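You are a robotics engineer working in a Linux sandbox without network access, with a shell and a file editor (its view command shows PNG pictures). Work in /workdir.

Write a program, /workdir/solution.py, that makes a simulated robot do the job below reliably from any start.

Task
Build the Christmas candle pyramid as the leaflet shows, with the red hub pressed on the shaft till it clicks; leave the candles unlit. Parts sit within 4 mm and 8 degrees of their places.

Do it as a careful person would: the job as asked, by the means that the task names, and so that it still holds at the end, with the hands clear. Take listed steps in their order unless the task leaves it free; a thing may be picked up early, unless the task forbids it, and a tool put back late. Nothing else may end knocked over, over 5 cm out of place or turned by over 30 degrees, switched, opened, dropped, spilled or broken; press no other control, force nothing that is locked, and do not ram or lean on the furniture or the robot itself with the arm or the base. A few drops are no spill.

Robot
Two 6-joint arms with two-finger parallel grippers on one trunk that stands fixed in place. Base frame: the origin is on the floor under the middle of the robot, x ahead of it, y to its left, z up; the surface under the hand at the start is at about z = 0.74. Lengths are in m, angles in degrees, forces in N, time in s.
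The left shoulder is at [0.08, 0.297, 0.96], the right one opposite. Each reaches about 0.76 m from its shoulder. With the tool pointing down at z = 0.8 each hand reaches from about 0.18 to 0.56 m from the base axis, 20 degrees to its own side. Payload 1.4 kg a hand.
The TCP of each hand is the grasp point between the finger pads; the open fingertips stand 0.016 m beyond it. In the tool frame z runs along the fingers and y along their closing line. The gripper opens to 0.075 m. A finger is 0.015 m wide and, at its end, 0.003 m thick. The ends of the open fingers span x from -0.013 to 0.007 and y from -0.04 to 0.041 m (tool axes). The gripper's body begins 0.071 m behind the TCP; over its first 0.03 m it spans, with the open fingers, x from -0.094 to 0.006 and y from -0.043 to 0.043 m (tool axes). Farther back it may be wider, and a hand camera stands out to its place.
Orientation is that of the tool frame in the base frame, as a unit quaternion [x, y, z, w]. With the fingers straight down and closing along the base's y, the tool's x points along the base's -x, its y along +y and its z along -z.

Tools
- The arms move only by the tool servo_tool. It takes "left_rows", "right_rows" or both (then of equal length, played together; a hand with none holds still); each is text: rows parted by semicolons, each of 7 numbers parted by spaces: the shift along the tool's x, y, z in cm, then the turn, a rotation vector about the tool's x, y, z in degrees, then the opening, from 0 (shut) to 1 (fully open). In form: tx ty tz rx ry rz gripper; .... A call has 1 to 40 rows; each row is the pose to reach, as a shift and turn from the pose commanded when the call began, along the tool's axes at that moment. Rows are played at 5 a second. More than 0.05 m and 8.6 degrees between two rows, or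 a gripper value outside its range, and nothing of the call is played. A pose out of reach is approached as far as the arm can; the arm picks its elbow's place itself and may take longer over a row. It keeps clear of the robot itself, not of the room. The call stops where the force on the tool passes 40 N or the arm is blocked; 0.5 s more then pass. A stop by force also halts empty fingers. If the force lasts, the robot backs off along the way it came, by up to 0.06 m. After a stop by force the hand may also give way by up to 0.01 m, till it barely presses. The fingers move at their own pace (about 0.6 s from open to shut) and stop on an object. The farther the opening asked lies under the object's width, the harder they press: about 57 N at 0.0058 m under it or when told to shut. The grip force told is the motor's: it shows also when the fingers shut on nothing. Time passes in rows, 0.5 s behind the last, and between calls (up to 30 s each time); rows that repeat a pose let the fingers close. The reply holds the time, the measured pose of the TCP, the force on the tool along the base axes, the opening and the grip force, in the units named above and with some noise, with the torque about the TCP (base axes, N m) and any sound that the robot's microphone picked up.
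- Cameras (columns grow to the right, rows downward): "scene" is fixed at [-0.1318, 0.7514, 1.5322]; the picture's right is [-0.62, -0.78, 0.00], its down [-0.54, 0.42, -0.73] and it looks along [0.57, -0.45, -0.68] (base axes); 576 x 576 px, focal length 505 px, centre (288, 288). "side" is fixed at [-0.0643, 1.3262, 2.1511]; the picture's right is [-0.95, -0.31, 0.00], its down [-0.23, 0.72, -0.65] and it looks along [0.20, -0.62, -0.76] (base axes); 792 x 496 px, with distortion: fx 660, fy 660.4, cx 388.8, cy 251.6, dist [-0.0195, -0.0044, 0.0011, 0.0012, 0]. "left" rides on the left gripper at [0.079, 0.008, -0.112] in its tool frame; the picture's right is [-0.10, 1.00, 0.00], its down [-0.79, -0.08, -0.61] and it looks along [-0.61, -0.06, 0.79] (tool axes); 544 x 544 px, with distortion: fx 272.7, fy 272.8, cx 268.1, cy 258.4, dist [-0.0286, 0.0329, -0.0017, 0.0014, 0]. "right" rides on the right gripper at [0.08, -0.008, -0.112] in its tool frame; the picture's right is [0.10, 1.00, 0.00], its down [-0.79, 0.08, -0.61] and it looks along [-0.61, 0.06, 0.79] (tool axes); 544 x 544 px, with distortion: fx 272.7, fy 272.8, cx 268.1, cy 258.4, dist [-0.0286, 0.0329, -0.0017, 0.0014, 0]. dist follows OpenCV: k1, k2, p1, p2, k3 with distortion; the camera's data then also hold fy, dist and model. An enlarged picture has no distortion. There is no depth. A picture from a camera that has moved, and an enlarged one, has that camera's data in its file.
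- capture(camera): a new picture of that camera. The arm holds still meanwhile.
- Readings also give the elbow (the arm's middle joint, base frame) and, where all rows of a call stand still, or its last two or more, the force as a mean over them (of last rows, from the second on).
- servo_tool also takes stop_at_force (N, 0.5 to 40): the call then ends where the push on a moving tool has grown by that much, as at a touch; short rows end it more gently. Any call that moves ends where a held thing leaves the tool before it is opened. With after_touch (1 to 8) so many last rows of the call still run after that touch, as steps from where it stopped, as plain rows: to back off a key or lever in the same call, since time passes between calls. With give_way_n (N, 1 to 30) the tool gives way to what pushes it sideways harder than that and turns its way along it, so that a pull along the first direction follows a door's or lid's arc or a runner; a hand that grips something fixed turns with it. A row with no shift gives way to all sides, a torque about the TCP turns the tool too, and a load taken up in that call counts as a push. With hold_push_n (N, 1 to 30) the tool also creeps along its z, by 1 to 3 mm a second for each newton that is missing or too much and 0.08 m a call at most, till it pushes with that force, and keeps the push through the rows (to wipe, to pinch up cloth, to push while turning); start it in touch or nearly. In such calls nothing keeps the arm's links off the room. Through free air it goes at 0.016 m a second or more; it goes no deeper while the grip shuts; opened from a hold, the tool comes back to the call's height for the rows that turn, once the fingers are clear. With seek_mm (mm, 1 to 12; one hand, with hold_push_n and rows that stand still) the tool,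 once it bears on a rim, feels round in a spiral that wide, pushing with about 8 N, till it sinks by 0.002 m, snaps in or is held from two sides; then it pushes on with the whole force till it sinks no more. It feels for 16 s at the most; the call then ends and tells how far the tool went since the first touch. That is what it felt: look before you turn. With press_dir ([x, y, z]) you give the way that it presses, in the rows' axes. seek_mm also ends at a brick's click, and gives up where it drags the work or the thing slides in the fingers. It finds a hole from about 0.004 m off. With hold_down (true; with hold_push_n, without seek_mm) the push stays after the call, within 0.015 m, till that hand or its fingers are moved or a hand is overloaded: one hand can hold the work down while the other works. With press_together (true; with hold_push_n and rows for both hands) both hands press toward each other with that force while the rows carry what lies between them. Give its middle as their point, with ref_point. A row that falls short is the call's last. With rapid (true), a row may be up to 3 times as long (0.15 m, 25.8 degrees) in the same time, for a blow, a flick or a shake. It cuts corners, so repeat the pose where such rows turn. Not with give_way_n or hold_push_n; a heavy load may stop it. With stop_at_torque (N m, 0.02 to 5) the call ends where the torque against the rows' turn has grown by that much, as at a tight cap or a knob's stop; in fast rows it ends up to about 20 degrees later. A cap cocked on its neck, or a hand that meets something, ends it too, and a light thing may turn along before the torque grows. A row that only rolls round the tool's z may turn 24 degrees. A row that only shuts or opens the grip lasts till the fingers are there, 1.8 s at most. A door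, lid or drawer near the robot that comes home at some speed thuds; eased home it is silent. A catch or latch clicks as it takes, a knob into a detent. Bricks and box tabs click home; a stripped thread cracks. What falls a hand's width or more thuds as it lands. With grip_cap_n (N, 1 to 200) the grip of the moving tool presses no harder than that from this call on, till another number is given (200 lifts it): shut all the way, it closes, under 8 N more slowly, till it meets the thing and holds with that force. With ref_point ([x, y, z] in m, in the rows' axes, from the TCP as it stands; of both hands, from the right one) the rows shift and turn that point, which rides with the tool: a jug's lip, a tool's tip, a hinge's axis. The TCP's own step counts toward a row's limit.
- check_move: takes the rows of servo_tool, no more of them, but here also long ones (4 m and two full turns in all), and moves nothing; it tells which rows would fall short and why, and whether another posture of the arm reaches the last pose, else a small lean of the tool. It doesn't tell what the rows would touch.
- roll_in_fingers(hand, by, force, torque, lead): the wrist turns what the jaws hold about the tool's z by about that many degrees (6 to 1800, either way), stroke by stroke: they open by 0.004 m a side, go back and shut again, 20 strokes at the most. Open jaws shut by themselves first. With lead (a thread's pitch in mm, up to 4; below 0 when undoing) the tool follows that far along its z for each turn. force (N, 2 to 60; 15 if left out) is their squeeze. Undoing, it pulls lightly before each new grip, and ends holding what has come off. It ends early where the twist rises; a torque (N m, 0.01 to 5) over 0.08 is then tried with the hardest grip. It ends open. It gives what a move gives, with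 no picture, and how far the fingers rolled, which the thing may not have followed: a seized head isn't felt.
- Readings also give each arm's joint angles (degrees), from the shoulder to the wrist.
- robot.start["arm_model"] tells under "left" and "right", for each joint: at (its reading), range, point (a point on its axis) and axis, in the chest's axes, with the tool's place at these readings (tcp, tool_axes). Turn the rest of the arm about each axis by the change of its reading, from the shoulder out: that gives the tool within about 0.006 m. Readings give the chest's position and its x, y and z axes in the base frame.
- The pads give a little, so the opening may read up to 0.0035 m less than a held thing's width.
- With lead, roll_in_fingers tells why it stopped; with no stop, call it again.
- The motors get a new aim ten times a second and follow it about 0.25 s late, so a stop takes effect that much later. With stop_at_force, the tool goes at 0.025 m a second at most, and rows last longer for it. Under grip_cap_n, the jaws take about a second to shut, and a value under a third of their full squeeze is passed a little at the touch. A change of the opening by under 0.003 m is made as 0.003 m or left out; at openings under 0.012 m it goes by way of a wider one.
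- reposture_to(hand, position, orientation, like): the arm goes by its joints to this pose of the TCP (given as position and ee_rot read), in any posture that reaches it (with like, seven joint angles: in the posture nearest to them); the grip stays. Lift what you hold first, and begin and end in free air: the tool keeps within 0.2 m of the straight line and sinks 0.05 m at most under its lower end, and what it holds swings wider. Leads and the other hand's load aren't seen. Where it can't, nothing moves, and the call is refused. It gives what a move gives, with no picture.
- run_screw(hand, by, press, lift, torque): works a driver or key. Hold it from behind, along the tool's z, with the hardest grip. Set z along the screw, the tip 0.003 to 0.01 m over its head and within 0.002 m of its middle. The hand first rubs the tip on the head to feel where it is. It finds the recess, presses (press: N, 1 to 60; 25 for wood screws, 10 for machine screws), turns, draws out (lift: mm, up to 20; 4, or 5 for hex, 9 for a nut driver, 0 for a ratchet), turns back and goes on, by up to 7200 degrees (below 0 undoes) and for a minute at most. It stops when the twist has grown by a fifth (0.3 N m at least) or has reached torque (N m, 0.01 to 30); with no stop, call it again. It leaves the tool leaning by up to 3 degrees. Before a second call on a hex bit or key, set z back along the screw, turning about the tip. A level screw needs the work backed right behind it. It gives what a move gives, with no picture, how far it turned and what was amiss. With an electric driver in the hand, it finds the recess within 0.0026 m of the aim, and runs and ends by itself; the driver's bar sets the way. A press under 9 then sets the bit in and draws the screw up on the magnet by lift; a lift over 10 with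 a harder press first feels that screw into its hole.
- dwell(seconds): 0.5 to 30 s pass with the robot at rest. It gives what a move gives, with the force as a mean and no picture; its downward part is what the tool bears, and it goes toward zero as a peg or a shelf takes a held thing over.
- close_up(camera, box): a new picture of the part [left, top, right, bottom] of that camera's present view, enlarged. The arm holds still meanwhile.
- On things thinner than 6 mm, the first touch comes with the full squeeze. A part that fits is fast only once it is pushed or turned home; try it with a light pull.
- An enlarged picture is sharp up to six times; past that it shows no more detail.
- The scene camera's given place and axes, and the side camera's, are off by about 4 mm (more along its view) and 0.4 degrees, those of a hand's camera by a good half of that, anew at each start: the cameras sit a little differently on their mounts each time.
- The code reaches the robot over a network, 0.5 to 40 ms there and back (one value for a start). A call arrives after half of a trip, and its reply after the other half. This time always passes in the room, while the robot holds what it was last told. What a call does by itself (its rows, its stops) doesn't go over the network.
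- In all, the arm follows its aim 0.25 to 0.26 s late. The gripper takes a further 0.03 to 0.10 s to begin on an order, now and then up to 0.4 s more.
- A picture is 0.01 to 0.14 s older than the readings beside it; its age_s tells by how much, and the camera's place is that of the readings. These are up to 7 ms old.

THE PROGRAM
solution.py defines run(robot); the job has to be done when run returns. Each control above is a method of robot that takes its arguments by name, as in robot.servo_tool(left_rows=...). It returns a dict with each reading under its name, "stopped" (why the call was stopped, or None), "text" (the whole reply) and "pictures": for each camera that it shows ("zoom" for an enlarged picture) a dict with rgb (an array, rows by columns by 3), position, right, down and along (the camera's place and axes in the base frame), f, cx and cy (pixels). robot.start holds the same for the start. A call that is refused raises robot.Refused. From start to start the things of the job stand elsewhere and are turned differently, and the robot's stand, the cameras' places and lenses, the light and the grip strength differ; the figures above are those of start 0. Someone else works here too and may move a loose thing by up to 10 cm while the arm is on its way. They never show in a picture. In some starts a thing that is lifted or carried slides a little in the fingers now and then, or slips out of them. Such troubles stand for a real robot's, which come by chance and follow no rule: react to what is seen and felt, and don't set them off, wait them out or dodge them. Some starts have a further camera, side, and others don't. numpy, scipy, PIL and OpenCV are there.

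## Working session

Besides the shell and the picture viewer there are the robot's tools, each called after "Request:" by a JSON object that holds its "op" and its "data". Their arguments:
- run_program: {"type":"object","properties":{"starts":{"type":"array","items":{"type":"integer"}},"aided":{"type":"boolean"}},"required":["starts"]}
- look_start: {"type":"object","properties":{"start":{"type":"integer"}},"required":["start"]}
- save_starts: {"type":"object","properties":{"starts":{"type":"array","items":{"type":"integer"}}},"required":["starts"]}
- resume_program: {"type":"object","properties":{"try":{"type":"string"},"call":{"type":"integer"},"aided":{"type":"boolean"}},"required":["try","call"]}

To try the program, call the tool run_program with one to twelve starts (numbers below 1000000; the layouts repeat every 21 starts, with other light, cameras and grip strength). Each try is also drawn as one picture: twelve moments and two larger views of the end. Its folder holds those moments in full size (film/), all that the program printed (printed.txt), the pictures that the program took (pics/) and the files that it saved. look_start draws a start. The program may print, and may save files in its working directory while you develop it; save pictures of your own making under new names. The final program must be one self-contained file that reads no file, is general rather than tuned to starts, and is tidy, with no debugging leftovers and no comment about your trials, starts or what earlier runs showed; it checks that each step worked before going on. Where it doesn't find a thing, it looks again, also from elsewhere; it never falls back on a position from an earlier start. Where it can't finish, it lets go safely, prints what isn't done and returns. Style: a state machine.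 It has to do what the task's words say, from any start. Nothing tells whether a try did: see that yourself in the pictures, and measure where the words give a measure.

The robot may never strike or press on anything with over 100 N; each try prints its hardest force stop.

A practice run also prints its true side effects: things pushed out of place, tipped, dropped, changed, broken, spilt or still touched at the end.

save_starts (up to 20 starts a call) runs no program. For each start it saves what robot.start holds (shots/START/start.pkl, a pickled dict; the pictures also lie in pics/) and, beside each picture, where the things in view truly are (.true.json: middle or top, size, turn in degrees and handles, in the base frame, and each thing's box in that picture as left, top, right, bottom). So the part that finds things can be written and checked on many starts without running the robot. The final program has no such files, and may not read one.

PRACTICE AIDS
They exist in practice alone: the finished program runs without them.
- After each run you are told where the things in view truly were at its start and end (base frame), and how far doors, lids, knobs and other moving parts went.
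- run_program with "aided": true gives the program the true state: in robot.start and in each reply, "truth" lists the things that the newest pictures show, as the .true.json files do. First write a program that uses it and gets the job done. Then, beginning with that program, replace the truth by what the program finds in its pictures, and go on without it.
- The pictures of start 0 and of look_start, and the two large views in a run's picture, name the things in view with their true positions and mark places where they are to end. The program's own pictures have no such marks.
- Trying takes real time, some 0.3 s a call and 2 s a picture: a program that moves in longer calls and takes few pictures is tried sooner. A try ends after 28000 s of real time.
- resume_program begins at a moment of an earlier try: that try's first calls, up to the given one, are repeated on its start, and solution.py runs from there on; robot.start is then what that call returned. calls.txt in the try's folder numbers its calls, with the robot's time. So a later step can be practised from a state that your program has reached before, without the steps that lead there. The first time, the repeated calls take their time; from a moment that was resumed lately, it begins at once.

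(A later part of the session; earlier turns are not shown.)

```bash
cd /workdir; cat src/j_hands.py
```

```text
# ---------------------------------------------------------------------------------------------
# Handling: each step is aimed and checked through the hands' cameras.
# ---------------------------------------------------------------------------------------------

HOVER = 5 * MM
STUCK = 11.5


class Lost(Exception):
    """A thing is not where it was believed to be."""

    def __init__(self, thing):
        super().__init__('the %s is not where it was' % thing.kind.name)
        self.thing = thing


def resting(scale):
    """How a thing may slide and turn on what it lies on."""
    return spread(vec(1, 1, 0.2) * scale, vec(0.15, 0.15, 1) * scale)


def in_hand(thing, scale):
    """How a thing may shift and swing between the pads, in the tool's axes."""
    lever = np.eye(6)
    lever[:3, 3:] = np.cross(thing.local[:3, 3], np.eye(3))
    return lever @ spread(vec(2, 0.5, 2) * scale, vec(1.5, 4, 1.5) * scale) @ lever.T


def play(thing, scale):
    """How a thing may have moved, and each of the parts that carry it."""
    noises = {}
    for part in thing.chain():
        if isinstance(part, Thing):
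            if part.parent is None:
                noises[part] = resting(scale) if part.kind.holds else spread(vec(1, 1, 0) * scale, vec(0, 0, 0.6) * scale)
            elif isinstance(part.parent, Thing):
                noises[part] = spread(vec(0.3, 0.3, 0.15) * scale, vec(0.6, 0.6, 0 if part.fast else 4 if part.kind.round else 2) * scale)
            else:
                noises[part] = in_hand(part, scale / 2)
    return noises


def stirred(T, radius, count):
    """Poses on a level spiral out from T, and T again."""
    return [shifted(T, polar(radius * math.sqrt(k / count), k * 1.1)) for k in range(count + 1)] + [T]


class Hands:
    def __init__(self, world):
        self.world = world

    def sight(self, eyes, things, scale, reaches, spot=None, wide=2, least=0.42, content=0.62):
        """Measures things, and what carries them, in enlarged pictures of a spot from each of the eyes and whole
        ones from so many of them. Unless it is content with their support, it searches wider.
        Raises Lost for one that has less than the least. A carrier vouches for what is hidden on or behind it,
        and a round one shows its turn by what it carries."""
        spot = spot or (things[0].middle, things[0].shape.radius * 1.15 + 5 * MM)
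        views = [arm.snap() for arm in eyes[:wide]] + [arm.snap(*spot) for arm in eyes]
        loose = things + [rider for rider in self.world.things if rider.parent in things and rider.parent.kind.round]

        def support(fit, thing):
            share, count = fit.support(thing)
            if count >= 40:
                return share
            return support(fit, thing.parent) if thing.seat else share * (count >= 20) if len(things) == 1 else 1

        def attempt(scale, reaches):
            fit = self.world.match(eyes, views, {part: noise for thing in loose for part, noise in play(thing, scale).items()}, reaches)
            shares = [support(fit, thing) for thing in things]
            return min(shares), things[np.argmin(shares)], fit

        share, weakest, fit = attempt(scale, reaches)
        if share < content:
            wider = attempt(7, (20, 12, 6, *reaches[-2:]))
            if wider[0] > max(share + 0.12, 0.55):
                share, weakest, fit = wider
        if share < least:
            raise Lost(weakest)
        self.world.accept(fit)
        return views

    def face(self, thing, views):
        """Finds out which way the snowman faces, or which side of a paddle is up."""
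        solids = [solid for solid in self.world.solids() if solid is not thing]
        if thing.kind.name == 'snowman':
            thing.facing = respin(thing, thing.facing + spin_scores(thing.T, thing.shape.spots, views, solids + [thing]))
            log('   facing', '%.1f' % thing.facing.max(), '%.1f' % thing.facing[12:-12].max(), 'yaw %.0f' % (yaw_of(thing.T) / DEG))
        elif thing.shape.flat:
            own, twin = twins(Frame(thing.T, None, thing.shape))
            merits = [refine(frame, views, solids, 1, (4, 2, 1.2))[1] for frame in (own, twin)]
            log('   twin', np.array(merits))
            if merits[1] > merits[0] + 1:
                thing.local = thing.local @ inv(thing.T) @ twin.T

    def try_swings(self, thing, views):
        """A stepped outline nearly fits at a wrong swing between the pads, too. Takes another that fits clearly better."""
        start, covariance, results = thing.local, thing.covariance, []
        for swing in (0, -12, 12):
            thing.local = turned(start, ry(swing * DEG), PADS)
            fit = Fit(views, [thing], self.world.solids(), {thing: in_hand(thing, 1)}, (4, 2, 1.2))
            share = fit.support(thing)[0]
            results.append((share, thing.local, fit.spread(thing)) if swing else (max(share + 0.07, 0.6), start, covariance))
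        _, thing.local, thing.covariance = max(results, key=operator.itemgetter(0))
        if thing.local is not start: log('   swung', [round(r[0], 2) for r in results], gap(start, thing.local) / vec(MM, MM, MM, DEG, DEG, DEG))  # dev

    def study(self, thing):
        """Looks at the snowman from one side after another till it is clear which way it faces."""
        for k in range(4):
            if thing.facing[0] - max(thing.facing[12:-12].max(), 0) > 4:
                break
            toward = -thing.T[:3, 0] - 0.5 * EZ + self.world.rng.normal(0, 0.2 * k, 3)
            with contextlib.suppress(NoWay):
                self.face(thing, self.sight([self.world.go_to_see(thing, toward)], [thing], 1, (8, 4, 2, 1.2)))

    def examine(self, thing):
        """Whether a close look, from one side or another, shows a thing about where it is believed to be."""
        inward = unit(thing.chain()[-1].middle - thing.middle + 5 * MM * EX) * (1, 1, 0)
        for k in range(4):
            with contextlib.suppress(Lost, NoWay):
                arm = self.world.go_to_see(thing, inward + vec(0.5, 0, -0.8) + self.world.rng.normal(0, 0.3 * k, 3))
                self.face(thing, self.sight([arm], [thing], 2, (7, 4, 2, 1.2), least=0.5))
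                if thing.kind.name == 'snowman':
                    self.study(thing)
                return True
        return False

    def close_on(self, thing, grip):
        """Goes to just behind the grip's pose, aims, goes in and shuts the fingers.
        Where there is little room, or a finger lands on something, it aims again from close by."""
        arm, near = grip.arm, 12 * MM
        self.world.travel(arm, arm.angles(thing.T @ grip.G @ pose((0, 0, -BACK_OFF)))[0], grip.opening)
        self.sight([arm], [thing], 2, (9, 5, 2.5, 1.2), least=0.35 if self.world.holder(thing) else 0.42)
        arm.glide(thing.T @ grip.G @ pose((0, 0, -near)), 10 * MM)
        back, landings = near * (not thing.kind.holds or grip.opening < grip.width + TAKE_GAP - MM), 0
        for patience in itertools.count():
            if patience > 10 or landings > 2 or patience and arm.force @ arm.hand.T[:3, 2] < -22:
                raise Blocked('the fingers do not get round the %s' % thing.kind.name)
            goal = grip.G @ pose((0, 0, -back))
            arm.hover(thing.T @ goal)
            self.sight([arm], [thing], 0.5, (4, 2, 1.2), least=0.12)
            miss = gap(arm.hand.T, thing.T @ goal)[:3] @ arm.hand.T[:3, :3]
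            log('   grasp', 'near' if back else 'miss', miss * 1000, arm.force)
            aimed = (np.abs(miss) < (vec(2.2, 1.5, 2.2) + vec(0.37, 0.45, 0.37) * patience) * MM).all()
            landed = miss[2] > 4 * MM and not back
            if aimed and not back:
                break
            if aimed or landed:
                back, arm.droop, landings = near - back, arm.droop * aimed, landings + landed
        arm.set_grip(0)
        log('   width', arm.width * 1000, grip.width * 1000)
        if not max(grip.width - 5 * MM, EMPTY) < arm.width < grip.width + 6 * MM:
            arm.set_grip(grip.opening)
            raise Lost(thing)

    def hold(self, arm, thing):
        thing.attach(arm.hand, spread(0.5, 0.5))
        thing.local = inv(thing.kind.squared(inv(thing.local), arm.width))
        arm.held, thing.seat, thing.facing = thing, None, thing.facing * 0.6

    def open(self, arm):
        arm.held = None
        arm.set_grip(arm.width + LEAVE_GAP + 2 * MM)

    def ways_out(self, arm):
        """Poses a little way off, the freest first."""
        T = arm.hand.T
        ways = unit(vec(*filter(any, itertools.product((-1, 0, 1), repeat=3)))) @ T[:3, :3].T
        poses = shifted(T, ways * np.linspace(0.25, 1, 4)[:, None, None] * BACK_OFF)
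        q, room = arm.angles(poses)
        clear = self.world.space(arm).clearance(q, arm.width, arm.load()).reshape(room.shape)
        merit = 2 * clear.min(0) + clear[-1] + 10 * MM * ways @ (EZ if arm.held else -T[:3, 2]) + np.minimum(room[-1], 0)
        return poses[-1, np.argsort(-merit)[:5]]

    def withdraw(self, arm, T, speed):
        """Goes to a pose or, if that is out of reach, some other way into the open."""
        try:
            arm.glide(T, speed)
        except (NoWay, Short) as trouble:
            log('   withdraw', repr(trouble))
            for T in self.ways_out(arm):
                with contextlib.suppress(NoWay, Short):
                    arm.glide(T, speed)
                    return arm.settle()
            raise

    def back_off(self, arm):
        self.withdraw(arm, arm.hand.T @ pose((0, 0, -BACK_OFF)), 8 * MM)

    def lift(self, arm):
        """Raises the hand till what it holds is clear of all else."""
        T = shifted(arm.hand.T, np.outer((25, 35, 45, 55, 65), EZ) * MM)
        q, room = arm.angles(T)
        clear = self.world.space(arm).clearance(q, arm.width, arm.load())
        self.withdraw(arm, T[np.argmax((room > 0) & (clear > 2 * MM))], 6 * MM)

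    def glance(self, arm):
        """Measures the held thing with the hand's own camera. The fingers may hide too much of it,
        unless it is a paddle that isn't seen edge-on."""
        if arm.width < EMPTY:
            raise Lost(arm.held)
        try:
            self.face(arm.held, self.sight([arm], [arm.held], 2, (7, 4, 2, 1.2), least=0.6))
        except Lost:
            arm.held.covariance = arm.held.covariance + in_hand(arm.held, 1)
            if arm.held.shape.flat and arm.width > THIN:
                raise

    def take(self, thing, grip):
        arm = grip.arm
        self.world.park(self.world.other(arm))
        self.close_on(thing, grip)
        T = arm.hand.T
        self.hold(arm, thing)
        self.lift(arm)
        log('   lifted', arm.force)
        if arm.force[2] < -STUCK:
            arm.glide(T, 4 * MM)
            thing.unseat()
            self.open(arm)
            raise Blocked('the %s is stuck' % thing.kind.name)
        self.glance(arm)

    def hand_over(self, thing, grip, posture):
        """Is left undone if the thing turns out to be held otherwise than the grip was chosen for."""
        world, taker, planned = self.world, grip.arm, thing.local @ grip.G
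        giver = world.other(taker)
        world.park(taker)
        world.travel(giver, posture)
        self.glance(giver)
        change = gap(planned, thing.local @ grip.G)
        log('   held change', change / vec(MM, MM, MM, DEG, DEG, DEG))
        if norm(change[:3]) > 5 * MM or norm(change[3:]) > 8 * DEG:
            return
        self.close_on(thing, grip)
        self.hold(taker, thing)
        self.open(giver)
        self.back_off(giver)
        self.glance(taker)
        world.park(giver)

    def measure(self, eyes, seat, scale, reaches, strain=0.0, wide=1):
        """How far the held thing is off a seat's axis and above its floor."""
        arm, thing = eyes[0], eyes[0].held
        spot = (seat.T[:3, 3] + EZ * seat.depth + thing.middle) / 2, max(50 * MM, 0.85 * thing.shape.radius)
        arm.strain, sunk = strain, -seat.miss(thing)[2] < seat.depth - 5 * MM
        try:
            views = self.sight(eyes, [thing, seat.carrier], scale, reaches, spot, wide, 0.3, 0.42 if sunk else 0.62)
        finally:
            arm.strain = 0.0
        if wide > 1:
            self.face(thing, views)
        if len(eyes) > 1 and not strain and thing.kind.name in ('tree', 'snowman'):
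            self.try_swings(thing, views)
        miss = seat.miss(thing)
        log('   at', (miss[:3] + EZ * seat.depth) * 1000, miss[3:] / DEG, 'short', arm.shortfall() * 1000, arm.force)
        return norm(miss[:2]), -miss[2]

    def oversee(self, arm, seat, afresh=False):
        """Brings the other hand's camera to see the held thing over a seat, and measures. Returns the arms that see."""
        mouth = seat.T[:3, 3] + EZ * seat.depth
        eyes = self.world.watch(arm, mouth + np.vstack([with_z(ring(12 * MM, 4), z * MM) for z in (2, 20)]), [arm.held], afresh)
        log('   eyes', len(eyes), [unit(mouth - eye.camera.T[:3, 3]) for eye in eyes], norm(mouth - eyes[-1].camera.T[:3, 3]))
        self.measure(eyes, seat, 2, (8, 4, 2, 1.2), wide=2)
        return eyes

    def insert(self, eyes, seat):
        """Lines the held thing up over a seat, feels for the hole and lowers the thing into it.
        After some misses it looks from another side. Returns the arms that see."""
        arm, thing = eyes[0], eyes[0].held

        def over(height):
            return shifted(seat.goal(thing), EZ * height) @ inv(thing.local)

        for attempt in range(8):
            if attempt in (3, 6):
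                eyes = self.oversee(arm, seat, afresh=True)
            for _ in range(3):
                arm.hover(over(seat.depth + HOVER))
                if self.measure(eyes, seat, 0.5, (4, 2, 1))[0] < 2.2 * MM:
                    break
            arm.creep([over(seat.depth + MM)] + stirred(over(seat.depth - 3.5 * MM), min(1.5 + attempt / 2, 3) * MM, 6 + 2 * attempt))
            aside, height = self.measure(eyes, seat, 0.6, (4, 2, 1), 0.3)
            stalls = 0
            while height > seat.slack and stalls < 3:
                if height > seat.depth - 1.5 * MM and (aside > 1.1 * MM or stalls):
                    break
                before, push = height, 2 * stalls + 1.5 * (seat.slack < 2 * MM)
                arm.creep(stirred(over(max(height - (4 if stalls else 9) * MM, 0)), MM, 5), push)
                aside, height = self.measure(eyes, seat, 0.7, (5, 2.5, 1.2), push / 6)
                stalls += height > before - 1.5 * MM
            if height <= seat.slack + 1.2 * MM * (stalls > 2):
                return eyes
            arm.creep([shifted(arm.hand.T, EZ * (seat.depth + 2 * HOVER - height))])
        raise Blocked('it does not go in')

    def put(self, arm, seats, T):
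        """Brings the held thing through some guides into the last of the seats, where the hand's pose will be T."""
        world, thing, seat = self.world, arm.held, seats[-1]
        world.park(world.other(arm))
        world.travel(arm, arm.angles(shifted(T, (seats[0].T - seat.T)[:3, 3] + EZ * (seats[0].depth + 15 * MM)))[0])
        eyes = self.oversee(arm, seats[0])
        if norm(seats[0].miss(thing)[3:]) > 20 * DEG:
            return
        for stage in seats:
            eyes = self.insert(eyes, stage)
        arm.creep([arm.hand.T])
        thing.attach(seat.carrier, spread(0.8, 1.5))
        thing.seat, thing.facing = seat, thing.facing * 0.3
        self.open(arm)
        self.back_off(arm)
        self.face(thing, self.sight(eyes, [thing, seat.carrier], 1.5, (5, 2.5, 1.2), content=0.42))
        log('   final', seat.miss(thing) / vec(MM, MM, MM, DEG, DEG, DEG), 'at', thing.local[:3, 3] * 1000)

    def press(self, thing, grip):
        """Presses a thing straight down, harder and harder, till it clicks."""
        arm = grip.arm
        self.world.park(self.world.other(arm))
        self.close_on(thing, grip)
        T, clicks = arm.hand.T, arm.clicks
        T = shifted(T, EZ * min(thing.seat.miss(thing)[2], 0))
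        log('   press', arm.side, 'lead', arm.lead(arm.q, -EZ * 25) / DEG, 'miss', thing.seat.miss(thing)[:3] * 1000)
        for push in np.linspace(0, MOST_PUSH, 11)[1:]:
            clicked = arm.clicks > clicks
            arm.creep([T, T], push)
            log('   push', push, 'defl', (arm.aim() - arm.reading) / DEG, 'force', arm.force, 'short', arm.shortfall() * 1000)
            if clicked or arm.clicks > clicks and arm.force[2] > 28:
                break
        arm.creep([T])
        self.open(arm)
        self.back_off(arm)
        self.sight([arm], [thing], 2, (7, 4, 2, 1.2))
        log('   pressed', thing.seat.miss(thing) / vec(MM, MM, MM, DEG, DEG, DEG), 'at', thing.local[:3, 3] * 1000, 'base', thing.chain()[-1].T[:3, 3] * 1000)

    def steer(self, handle, carrier, grip, turn, shift):
        """Turns and shifts a carrier by a handle: itself or a part that sits on it."""
        arm = grip.arm
        self.world.park(self.world.other(arm))
        self.close_on(handle, grip)
        start, parent = arm.hand.T, carrier.parent
        shares = np.linspace(0, 1, 2 + int(max(abs(turn) / (5 * DEG), norm(shift) / (5 * MM))))[1:]
        goals, lead = np.array([steering(carrier, turn * share, shift * share) @ start for share in shares]), np.zeros(3)
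        try:
            arm.follow(arm.angles(goals)[0], 8 * MM)
            for _ in range(3):
                lag = (goals[-1] - arm.hand.T)[:3, 3] * (1, 1, 0)
                log('   lag', lag * 1000, arm.force)
                if norm(lag) > 5 * MM and norm(lead + lag) < 40 * MM and arm.angles(shifted(goals[-1], lead + lag))[1] > 0:
                    lead = lead + lag
                    arm.glide(shifted(goals[-1], lead), 6 * MM)
            if lead.any():
                arm.creep([arm.hand.T])
        finally:
            motion = arm.hand.T @ inv(start)
            drift = (apply(motion, carrier.T[:3, 3]) - carrier.T[:3, 3]) * (1, 1, 0)
            T = steering(carrier, yaw_of(motion), drift * (parent is None)) @ carrier.T
            carrier.local = T if parent is None else inv(parent.T) @ T
        log('   steered', yaw_of(motion) / DEG, drift * 1000, arm.force)
        self.open(arm)
        self.back_off(arm)
        self.sight([arm], [handle], 3, (12, 7, 3.5, 1.5))

    # ----- after a trouble

    def get_free(self, trouble=None):
        """Finds out what the hands still hold. An empty one opens and backs off; then a full one rises."""
        world, stopped = self.world, isinstance(trouble, Stopped)
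        reply = world.arms[0].robot.dwell(seconds=1)
        for arm in world.arms:
            arm.take_in(reply)
            arm.droop, arm.command = np.zeros(3), arm.read_pose(reply) if stopped else arm.command
            if arm.held and (arm.width < EMPTY or '(%s hand): the held thing left' % arm.side in str(trouble)):
                arm.held.lose()
                arm.held = None
        for arm in sorted(world.arms, key=lambda arm: bool(arm.held)):
            if not arm.held and not arm.grip:
                self.open(arm)
            with contextlib.suppress(NoWay, Short):
                if world.space(arm).clearance(arm.q, arm.width, arm.load()) < 6 * MM:
                    self.lift(arm) if arm.held else self.back_off(arm)
            if stopped:
                arm.settle()

    def regain(self, arm):
        """Finds the held thing, however it has slid between the pads. Returns whether it did."""
        world, thing, pads = self.world, arm.held, arm.hand.T[:3, 3]
        eyes = world.watch(arm, pads + with_z(ring(25 * MM, 4), -20 * MM), [thing])
        views = world.look(eyes, pads - EZ * 0.4 * thing.shape.radius, 1.6 * thing.shape.radius, (9, 5, 2.5))[0]
        solids, believed = [solid for solid in world.solids() if solid is not thing], thing.local
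        for _ in range(4):
            frames = [Frame(T, None, thing.shape) for T in slid_poses(thing, views, world.rng)]
            frame, share = best_fit(frames, views, solids, 3, (9, 5, 2.5), False)
            thing.local = inv(arm.hand.T) @ frame.T
            if share > 0.7:
                break
        log('   regain', '%.2f' % share, gap(believed, thing.local) / vec(MM, MM, MM, DEG, DEG, DEG))
        if share < 0.5:
            thing.local = believed
            return False
        thing.covariance, thing.facing = spread(1.5, 2), thing.facing * 0.6
        return True

    def lay_down(self, arm):
        world, thing = self.world, arm.held
        world.park(world.other(arm))
        T = resting_pose(world, arm)
        world.travel(arm, arm.angles(shifted(T, EZ * 20 * MM))[0])
        arm.glide(T, 4 * MM)
        thing.unseat()
        self.open(arm)
        self.back_off(arm)
```

```bash
cd /workdir; cat src/k_job.py
```

```text
# ---------------------------------------------------------------------------------------------
# The job as a state machine. Each state is a method that returns the next state.
# ---------------------------------------------------------------------------------------------

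Step = collections.namedtuple('Step', 'name seats pivot')
LOOSELY, SQUARELY = vec(2.3, 2.3, 1.4, 1.8, 1.8, 1.8), vec(1, 1, 1, 1, 1, 0.7)
MOST_STATES, MOST_TROUBLES, MOST_TROUBLES_IN_A_ROW = 700, 40, 9


class NoRoute(NoWay):
    """No grips have been found that bring a part to its seat."""


class Job:
    def __init__(self, robot):
        self.robot, self.world = robot, World(robot)
        self.hands = Hands(self.world)
        self.base, self.turntable, self.snowman, self.cross, self.hub = (
            self.world.named(name)[0] for name in ('base', 'turntable', 'snowman', 'cross', 'hub'))
        base, turntable = self.base, self.turntable

        def seats(carrier, radius, angles, z, *sizes):
            return [Seat(carrier, pose(polar(radius * MM, angle * DEG, z * MM), rz(angle * DEG)), *sizes) for angle in angles]

        self.steps = [Step('turntable', seats(base, 0, [0], 6, 12), None),
                      Step('snowman', seats(turntable, 35, [180], 16, 7), turntable),
                      Step('tree', seats(turntable, 35, [60, -60], 16, 7), turntable),
                      Step('pillar', seats(base, 73.5, [45, -45, 135, -135], 8, 10), None),
                      Step('cross', seats(base, 0, [0], 133, 12, 2, 56), None),
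                      Step('candle', seats(base, 85, [0, 90, -90, 180], 6, 12), base),
                      Step('hub', seats(turntable, 0, [30], 165, 15, 6), turntable),
                      Step('paddle', seats(self.hub, 19, range(0, 360, 60), 7, 13), turntable)]
        self.step, self.route, self.trouble, self.motion = None, NO_ROUTE, None, None
        self.shaken, self.heading, self.most_seated = False, None, 0
        self.tries, self.troubles, self.surveys = collections.Counter(), 0, 0

    def run(self, state=None):
        state = state or self.survey
        for _ in range(MOST_STATES):
            log('==', state.__name__, 'call', self.robot.n, 'cpu %.0f' % time.process_time())
            try:
                state = state()
            except Exception as trouble:
                log('!! trouble', repr(trouble), '' if isinstance(trouble, (Blocked, Lost)) else __import__('traceback').format_exc())
                self.trouble, self.troubles, self.shaken = trouble, self.troubles + 1, self.shaken or not isinstance(trouble, NoWay)
                state = self.recover if self.troubles < MOST_TROUBLES and self.may('recover', MOST_TROUBLES_IN_A_ROW) else None
            if state is None:
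                break
        self.finish()

    def may(self, what, most):
        """Counts a try at something since the last part was seated. Returns whether it is allowed."""
        self.tries[what] += 1
        return self.tries[what] <= most

    def free_seats(self, step):
        return [seat for seat in step.seats if not any(part.seat is seat for part in self.world.parts)]

    # ----- finding the parts

    def survey(self):
        """Looks over the whole kit, checks what is known of each part and searches for the others."""
        world, views = self.world, []
        left, right = world.arms
        if not world.things:
            right.glide(right.stand @ pose((0.27, -0.22, 1.02), tool_axes(0, 0)), 30 * MM)
        for arm in world.arms:
            if arm.gain is None and arm is right:
                right.anchor = left.stand @ pose(right.root)
                right.moved_to(right.reading)
            if arm.gain is None:
                world.find_tray(arm)
            else:
                arm.forget()
            stations = [(spot + world.rng.normal(0, 0.015, 2) * bool(self.surveys), slant + world.rng.normal(0, 0.15, 2) * bool(self.surveys), spin)
                        for spot, slant, spin in STATIONS[arm.side]]
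            taken = world.tour(arm, stations, 0.35)
            if len(taken) < len(stations):
                world.find_tray(arm)
                taken = world.tour(arm, stations, 0.35)
            views += taken
        unchecked = [thing for thing in world.things if not world.holder(thing)]
        for _ in range(4):
            for thing in sorted(unchecked, key=lambda thing: len(thing.chain())):
                if all(part.known for part in thing.chain()):
                    unchecked.remove(thing)
                    self.check(thing, views)
            self.search_seats(views)
            if len(world.things) == len(world.parts) and not unchecked:
                break
            world.find(views, *WHOLE_KIT)
        self.shaken = False
        self.surveys += 1
        return self.survey if len(world.things) < len(world.parts) and self.may('search', 1) else self.choose

    def check(self, thing, views):
        """What has been built is given up only after a closer look. While it sits, it stays where it was measured."""
        def sits():
            return not thing.seat or self.fixed(thing) or thing.seat.takes(thing, LOOSELY)

        if thing is self.turntable and thing.seat:
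            self.world.find_turn(thing, self.hub, views)
        measured = thing.local
        shown = self.world.confirm(thing, thing.T, views, True)
        if not (shown and sits()) and (thing.seat or len(self.world.riders(thing)) > 1):
            shown = self.hands.examine(thing)
            log('   examined', thing.kind.name, shown, thing.seat and thing.seat.miss(thing) / vec(MM, MM, MM, DEG, DEG, DEG))
        elif thing.seat:
            thing.local = measured
        if not shown:
            thing.lose()
        elif not sits():
            thing.unseat()

    def fixed(self, thing):
        """Whether later parts sit on the thing, and so show that it sits well, or shut it in."""
        if thing.kind.name in ('pillar', 'tree', 'snowman'):
            return bool(self.cross.seat)
        return thing in (self.turntable, self.cross, self.hub) and self.hub.fast or len(self.world.riders(thing)) > 1

    def search_seats(self, views):
        """A part that has slipped from the fingers may have fallen into its place."""
        for step in self.steps:
            for seat in self.free_seats(step):
                if not (seat.carrier.seat or seat.carrier is self.base and self.base.known):
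                    continue
                loose = [part for part in self.world.named(step.name) if not part.parent]
                part = next((part for part in loose if part.known and seat.takes(part, LOOSELY)), None) or next(
                    (part for part in loose if not part.known), None)
                known = part and part.known
                if known or part and self.world.confirm(part, seat.T, views, False, 0.42):
                    shown = self.hands.examine(part)
                    part.known = shown or known
                    if shown:
                        part.attach(seat.carrier, part.covariance)
                        part.seat = seat
                        if not (seat.takes(part, 1.15) or self.fixed(part) and seat.takes(part, vec(2, 2, 1.2, 2, 2, 99))):
                            part.unseat()

    # ----- the leaflet's steps

    def choose(self):
        """Takes up the first step that isn't done."""
        world, base = self.world, self.base
        seated = sum(bool(part.seat) for part in world.parts)
        if seated > self.most_seated:
            self.most_seated, self.tries = seated, collections.Counter()
            for arm in world.arms:
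                arm.shyness /= 2
        if self.shaken:
            return self.survey
        self.step = next((step for step in self.steps if self.free_seats(step)), None)
        if self.hub.seat and not self.hub.fast:
            return self.press
        if self.step is None:
            return self.inspect
        if self.step.name not in ('hub', 'paddle') and not self.tries['turn'] and not world.loads() and base.known:
            twist = 0 if self.heading is None else wrap(yaw_of(base.T) - self.heading)
            if abs(twist) > 12 * DEG and self.may('turn back', 3):
                self.motion = base, -twist, np.zeros(3)
                return self.steer
            if base.T[0, 3] > 18 * MM and self.may('shift', 2):
                self.motion = base, 0.0, vec(0, np.clip(base.T[1, 3], -20 * MM, 20 * MM), 0) - base.T[:3, 3] * (1, 1, 0)
                return self.steer
        return self.plan

    def router(self, tight=False):
        """Parts that lie on the base come first, and so do seats at the back, as the parts in front would be in the way."""
        world, step = self.world, self.step
        things = [thing for thing in world.named(step.name) if thing.known and not thing.seat]
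        if not things or not all(part.known for part in step.seats[0].carrier.chain()):
            raise NoWay('not in sight: ' + ', '.join(part.kind.name for part in world.parts if not part.known))
        things = ([thing for thing in things if world.holder(thing)]
                  or [thing for thing in things if norm((thing.middle - self.base.middle)[:2]) < 100 * MM and thing.failures < 4]
                  or [thing for thing in things if not buried(world, thing)] or things)
        seats = self.free_seats(step)
        if step.name in ('pillar', 'tree'):
            farthest = max(seat.T[0, 3] for seat in seats)
            seats = [seat for seat in seats if seat.T[0, 3] > farthest - 40 * MM]
        return Router(world, things, seats[:1] if step.name == 'candle' else seats, step.pivot or self.base, self.route, tight)

    def turns(self):
        """The turns of the step's pivot that are worth a thought."""
        span = 0 if not self.step.pivot else 90 if self.step.pivot is self.base else 45 if self.step.name == 'hub' else 180
        return [turn * DEG for turn in range(15 - span, span, 15) if turn]

    def plan(self):
        """Chooses how the next part gets to its seat. The longer that takes, the less it asks of a route."""
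        world, step = self.world, self.step
        if step.name == 'snowman' and self.snowman.known:
            self.hands.study(self.snowman)
        t0 = time.time()  # dev
        turns, good = self.turns(), GOOD - max(self.tries['pass'] + self.tries['turn'] - 2, 0) * MM
        route = self.router().best(turns, good)
        if not route.score or route.score < 3 * MM and not world.loads():
            tight = self.router(tight=True).best(turns, good)
            route = tight if tight.score > 1.4 * route.score else route
        log('   route', step.name, '%.1f' % (route.score * 1000), [(g.arm.side, round(math.acos(-g.G[2, 2]) / DEG), np.round(apply(g.G, (-.003, 0, .006)) * 1000)) for g in route.grips], 'turn %.0f' % (route.turn / DEG), '%.1fs' % (time.time() - t0))
        if not route.score:
            return self.uncover
        self.route = route
        if route.turn and not (route.grips and (world.loads() or self.router().spoils(route))):
            self.tries['turn'] += 1
            self.motion = step.pivot, route.turn, np.zeros(3)
            return self.steer
        return self.take if not world.holder(route.thing) else self.hand_over if route.grips else self.put

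    def uncover(self):
        """A paddle that lies under the fan may come free between two of those that are fitted.
        A part for which there is still no grip may have been mistaken, and is searched for anew."""
        router, turn = self.router(tight=True), 0
        if self.step.name == 'paddle' and not router.holder and self.may('uncover', 4):
            turn = router.uncovering(self.turns())
        if not turn:
            if router.holder:
                router.holder.held.dead_ends += [grip.G for grip in self.route.grips[:1]]
            elif not self.may('trust', 2):
                router.things[0].lose()
            raise NoRoute('no grip brings the %s to its place' % self.step.name)
        self.motion = self.turntable, turn, np.zeros(3)
        return self.steer

    def steer(self):
        """Turns the rotor or the base, or shifts the base, stroke by stroke."""
        world = self.world
        carrier, turn, shift = self.motion
        handles = world.riders(self.hub) if carrier is self.turntable and self.hub.fast else [carrier]
        handle, grip, share = stroke(world, handles, carrier, turn, shift)
        if not grip:
            raise NoWay('the %s cannot be moved' % carrier.kind.name)
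        log('   stroke', carrier.kind.name, handle.kind.name, grip.arm.side, 'lean %.0f' % (math.acos(-grip.G[2, 2]) / DEG), 'at', grip.G[:3, 3] * 1000, '%.0f' % (turn / DEG), shift * 1000, 'share %.2f' % share, '%.1f' % (grip.score * 1000))
        before = carrier.T
        if carrier is self.base and self.heading is None:
            self.heading = yaw_of(before)
        self.hands.steer(handle, carrier, grip, turn * share, shift * share)
        moved = gap(before, carrier.T)
        log('   moved', moved[:3] * 1000, moved[3:] / DEG)
        self.motion = carrier, turn and turn - moved[5], shift * (1 - share)
        more = abs(self.motion[1]) > 7 * DEG or share < 1 and np.any(shift)
        return self.steer if more and self.may('stroke', 12) else self.plan if world.loads() else self.choose

    def take(self):
        thing, grip = self.route.thing, self.route.grips[0]
        thing.misses.append(grip.G)
        self.hands.take(thing, grip)
        thing.misses.clear()
        return self.plan

    def hand_over(self):
        thing, grip = self.route.thing, self.route.grips[1]
        self.tries['pass'] += 1
        thing.misses.append(grip.G)
        self.hands.hand_over(thing, grip, self.route.posture)
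        thing.misses.clear()
        return self.plan

    def put(self):
        """The cross slides down the shaft, over its shoulder, before it meets the pillars."""
        thing, guides = self.route.thing, []
        arm = self.world.holder(thing)
        score, seat, T = self.router().seating(0.0)
        log('   put', arm.side, 'lean %.0f' % (math.acos(-T[2, 2]) / DEG), seat.T[:3, 3] * 1000, '%.1f' % (score * 1000))
        if thing is self.cross:
            axes = (inv(self.turntable.T) @ seat.T)[:3, :3]
            guides = [Seat(self.turntable, pose(EZ * z * MM, axes), 8, 5.5) for z in (172, 156)]
        clicks = arm.clicks
        self.hands.put(arm, guides + [seat], T)
        self.hub.fast |= thing is self.hub and arm.clicks > clicks
        return self.plan if arm.held else self.verify

    def verify(self):
        """A part that doesn't sit well is taken out and put in again."""
        thing, leeway = self.route.thing, 1.0
        if thing is self.snowman:
            self.hands.study(thing)
            leeway = SQUARELY if self.tries['again'] < 2 else leeway
        sits = thing.fast or thing.seat.takes(thing, leeway) or self.hands.examine(thing) and thing.seat.takes(thing, 1.15 * leeway)
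        if not sits and self.may('again', 4):
            thing.unseat()
        return self.choose

    def press(self):
        grip = pressing_grip(self.world, self.hub)
        if not grip or not self.may('press', 4):
            raise NoWay('the hub cannot be pressed home')
        clicks = grip.arm.clicks
        try:
            self.hands.press(self.hub, grip)
        finally:
            self.hub.fast = grip.arm.clicks > clicks
        self.hub.fast |= self.tries['press'] > 1 and self.hub.seat.miss(self.hub)[2] > -0.7 * MM
        if self.hub.fast:
            self.hub.local = inv(self.turntable.T) @ self.hub.seat.goal(self.hub)
        return self.choose

    def inspect(self):
        """Brings the snowman to the front and looks everything over once more."""
        turn = -yaw_of(self.turntable.local)
        if abs(turn) > 5 * DEG and self.may('front', 3):
            self.motion = self.turntable, turn, np.zeros(3)
            return self.steer
        return self.survey if self.may('inspect', 1) else None

    # ----- troubles and the end

    def recover(self):
        """Frees the hands. A part that is still in one is kept, unless it can't be made out or fails again and again."""
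        self.hands.get_free(self.trouble)
        if self.route.thing:
            self.route.thing.failures += 1
        patience = 2 if isinstance(self.trouble, NoRoute) else 4
        for arm in self.world.arms:
            if arm.held:
                if not self.hands.regain(arm) or not arm.held.failures % patience:
                    return self.lay_down
                if not isinstance(self.trouble, Lost) or self.trouble.thing is arm.held:
                    return self.plan
        return self.survey

    def lay_down(self):
        self.hands.lay_down(next(arm for arm in self.world.arms if arm.held))
        return self.survey

    def finish(self):
        """Empties the hands, takes them away and tells what isn't done."""
        for arm in self.world.arms:
            if arm.held:
                    self.hands.lay_down(arm)
            for arm in self.world.arms:
                arm.held = None
            self.hands.get_free(self.trouble)
        for arm in self.world.arms:
                self.world.park(arm)
        undone = ['%s (%d)' % (step.name, len(self.free_seats(step))) for step in self.steps if self.free_seats(step)]
        undone += ['pressing the hub'] * (not self.hub.fast)
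        print('Not done: %s. Last trouble: %s.' % (', '.join(undone), self.trouble) if undone else 'The pyramid is built.')


def run(robot):
    Job(robot).run()
```

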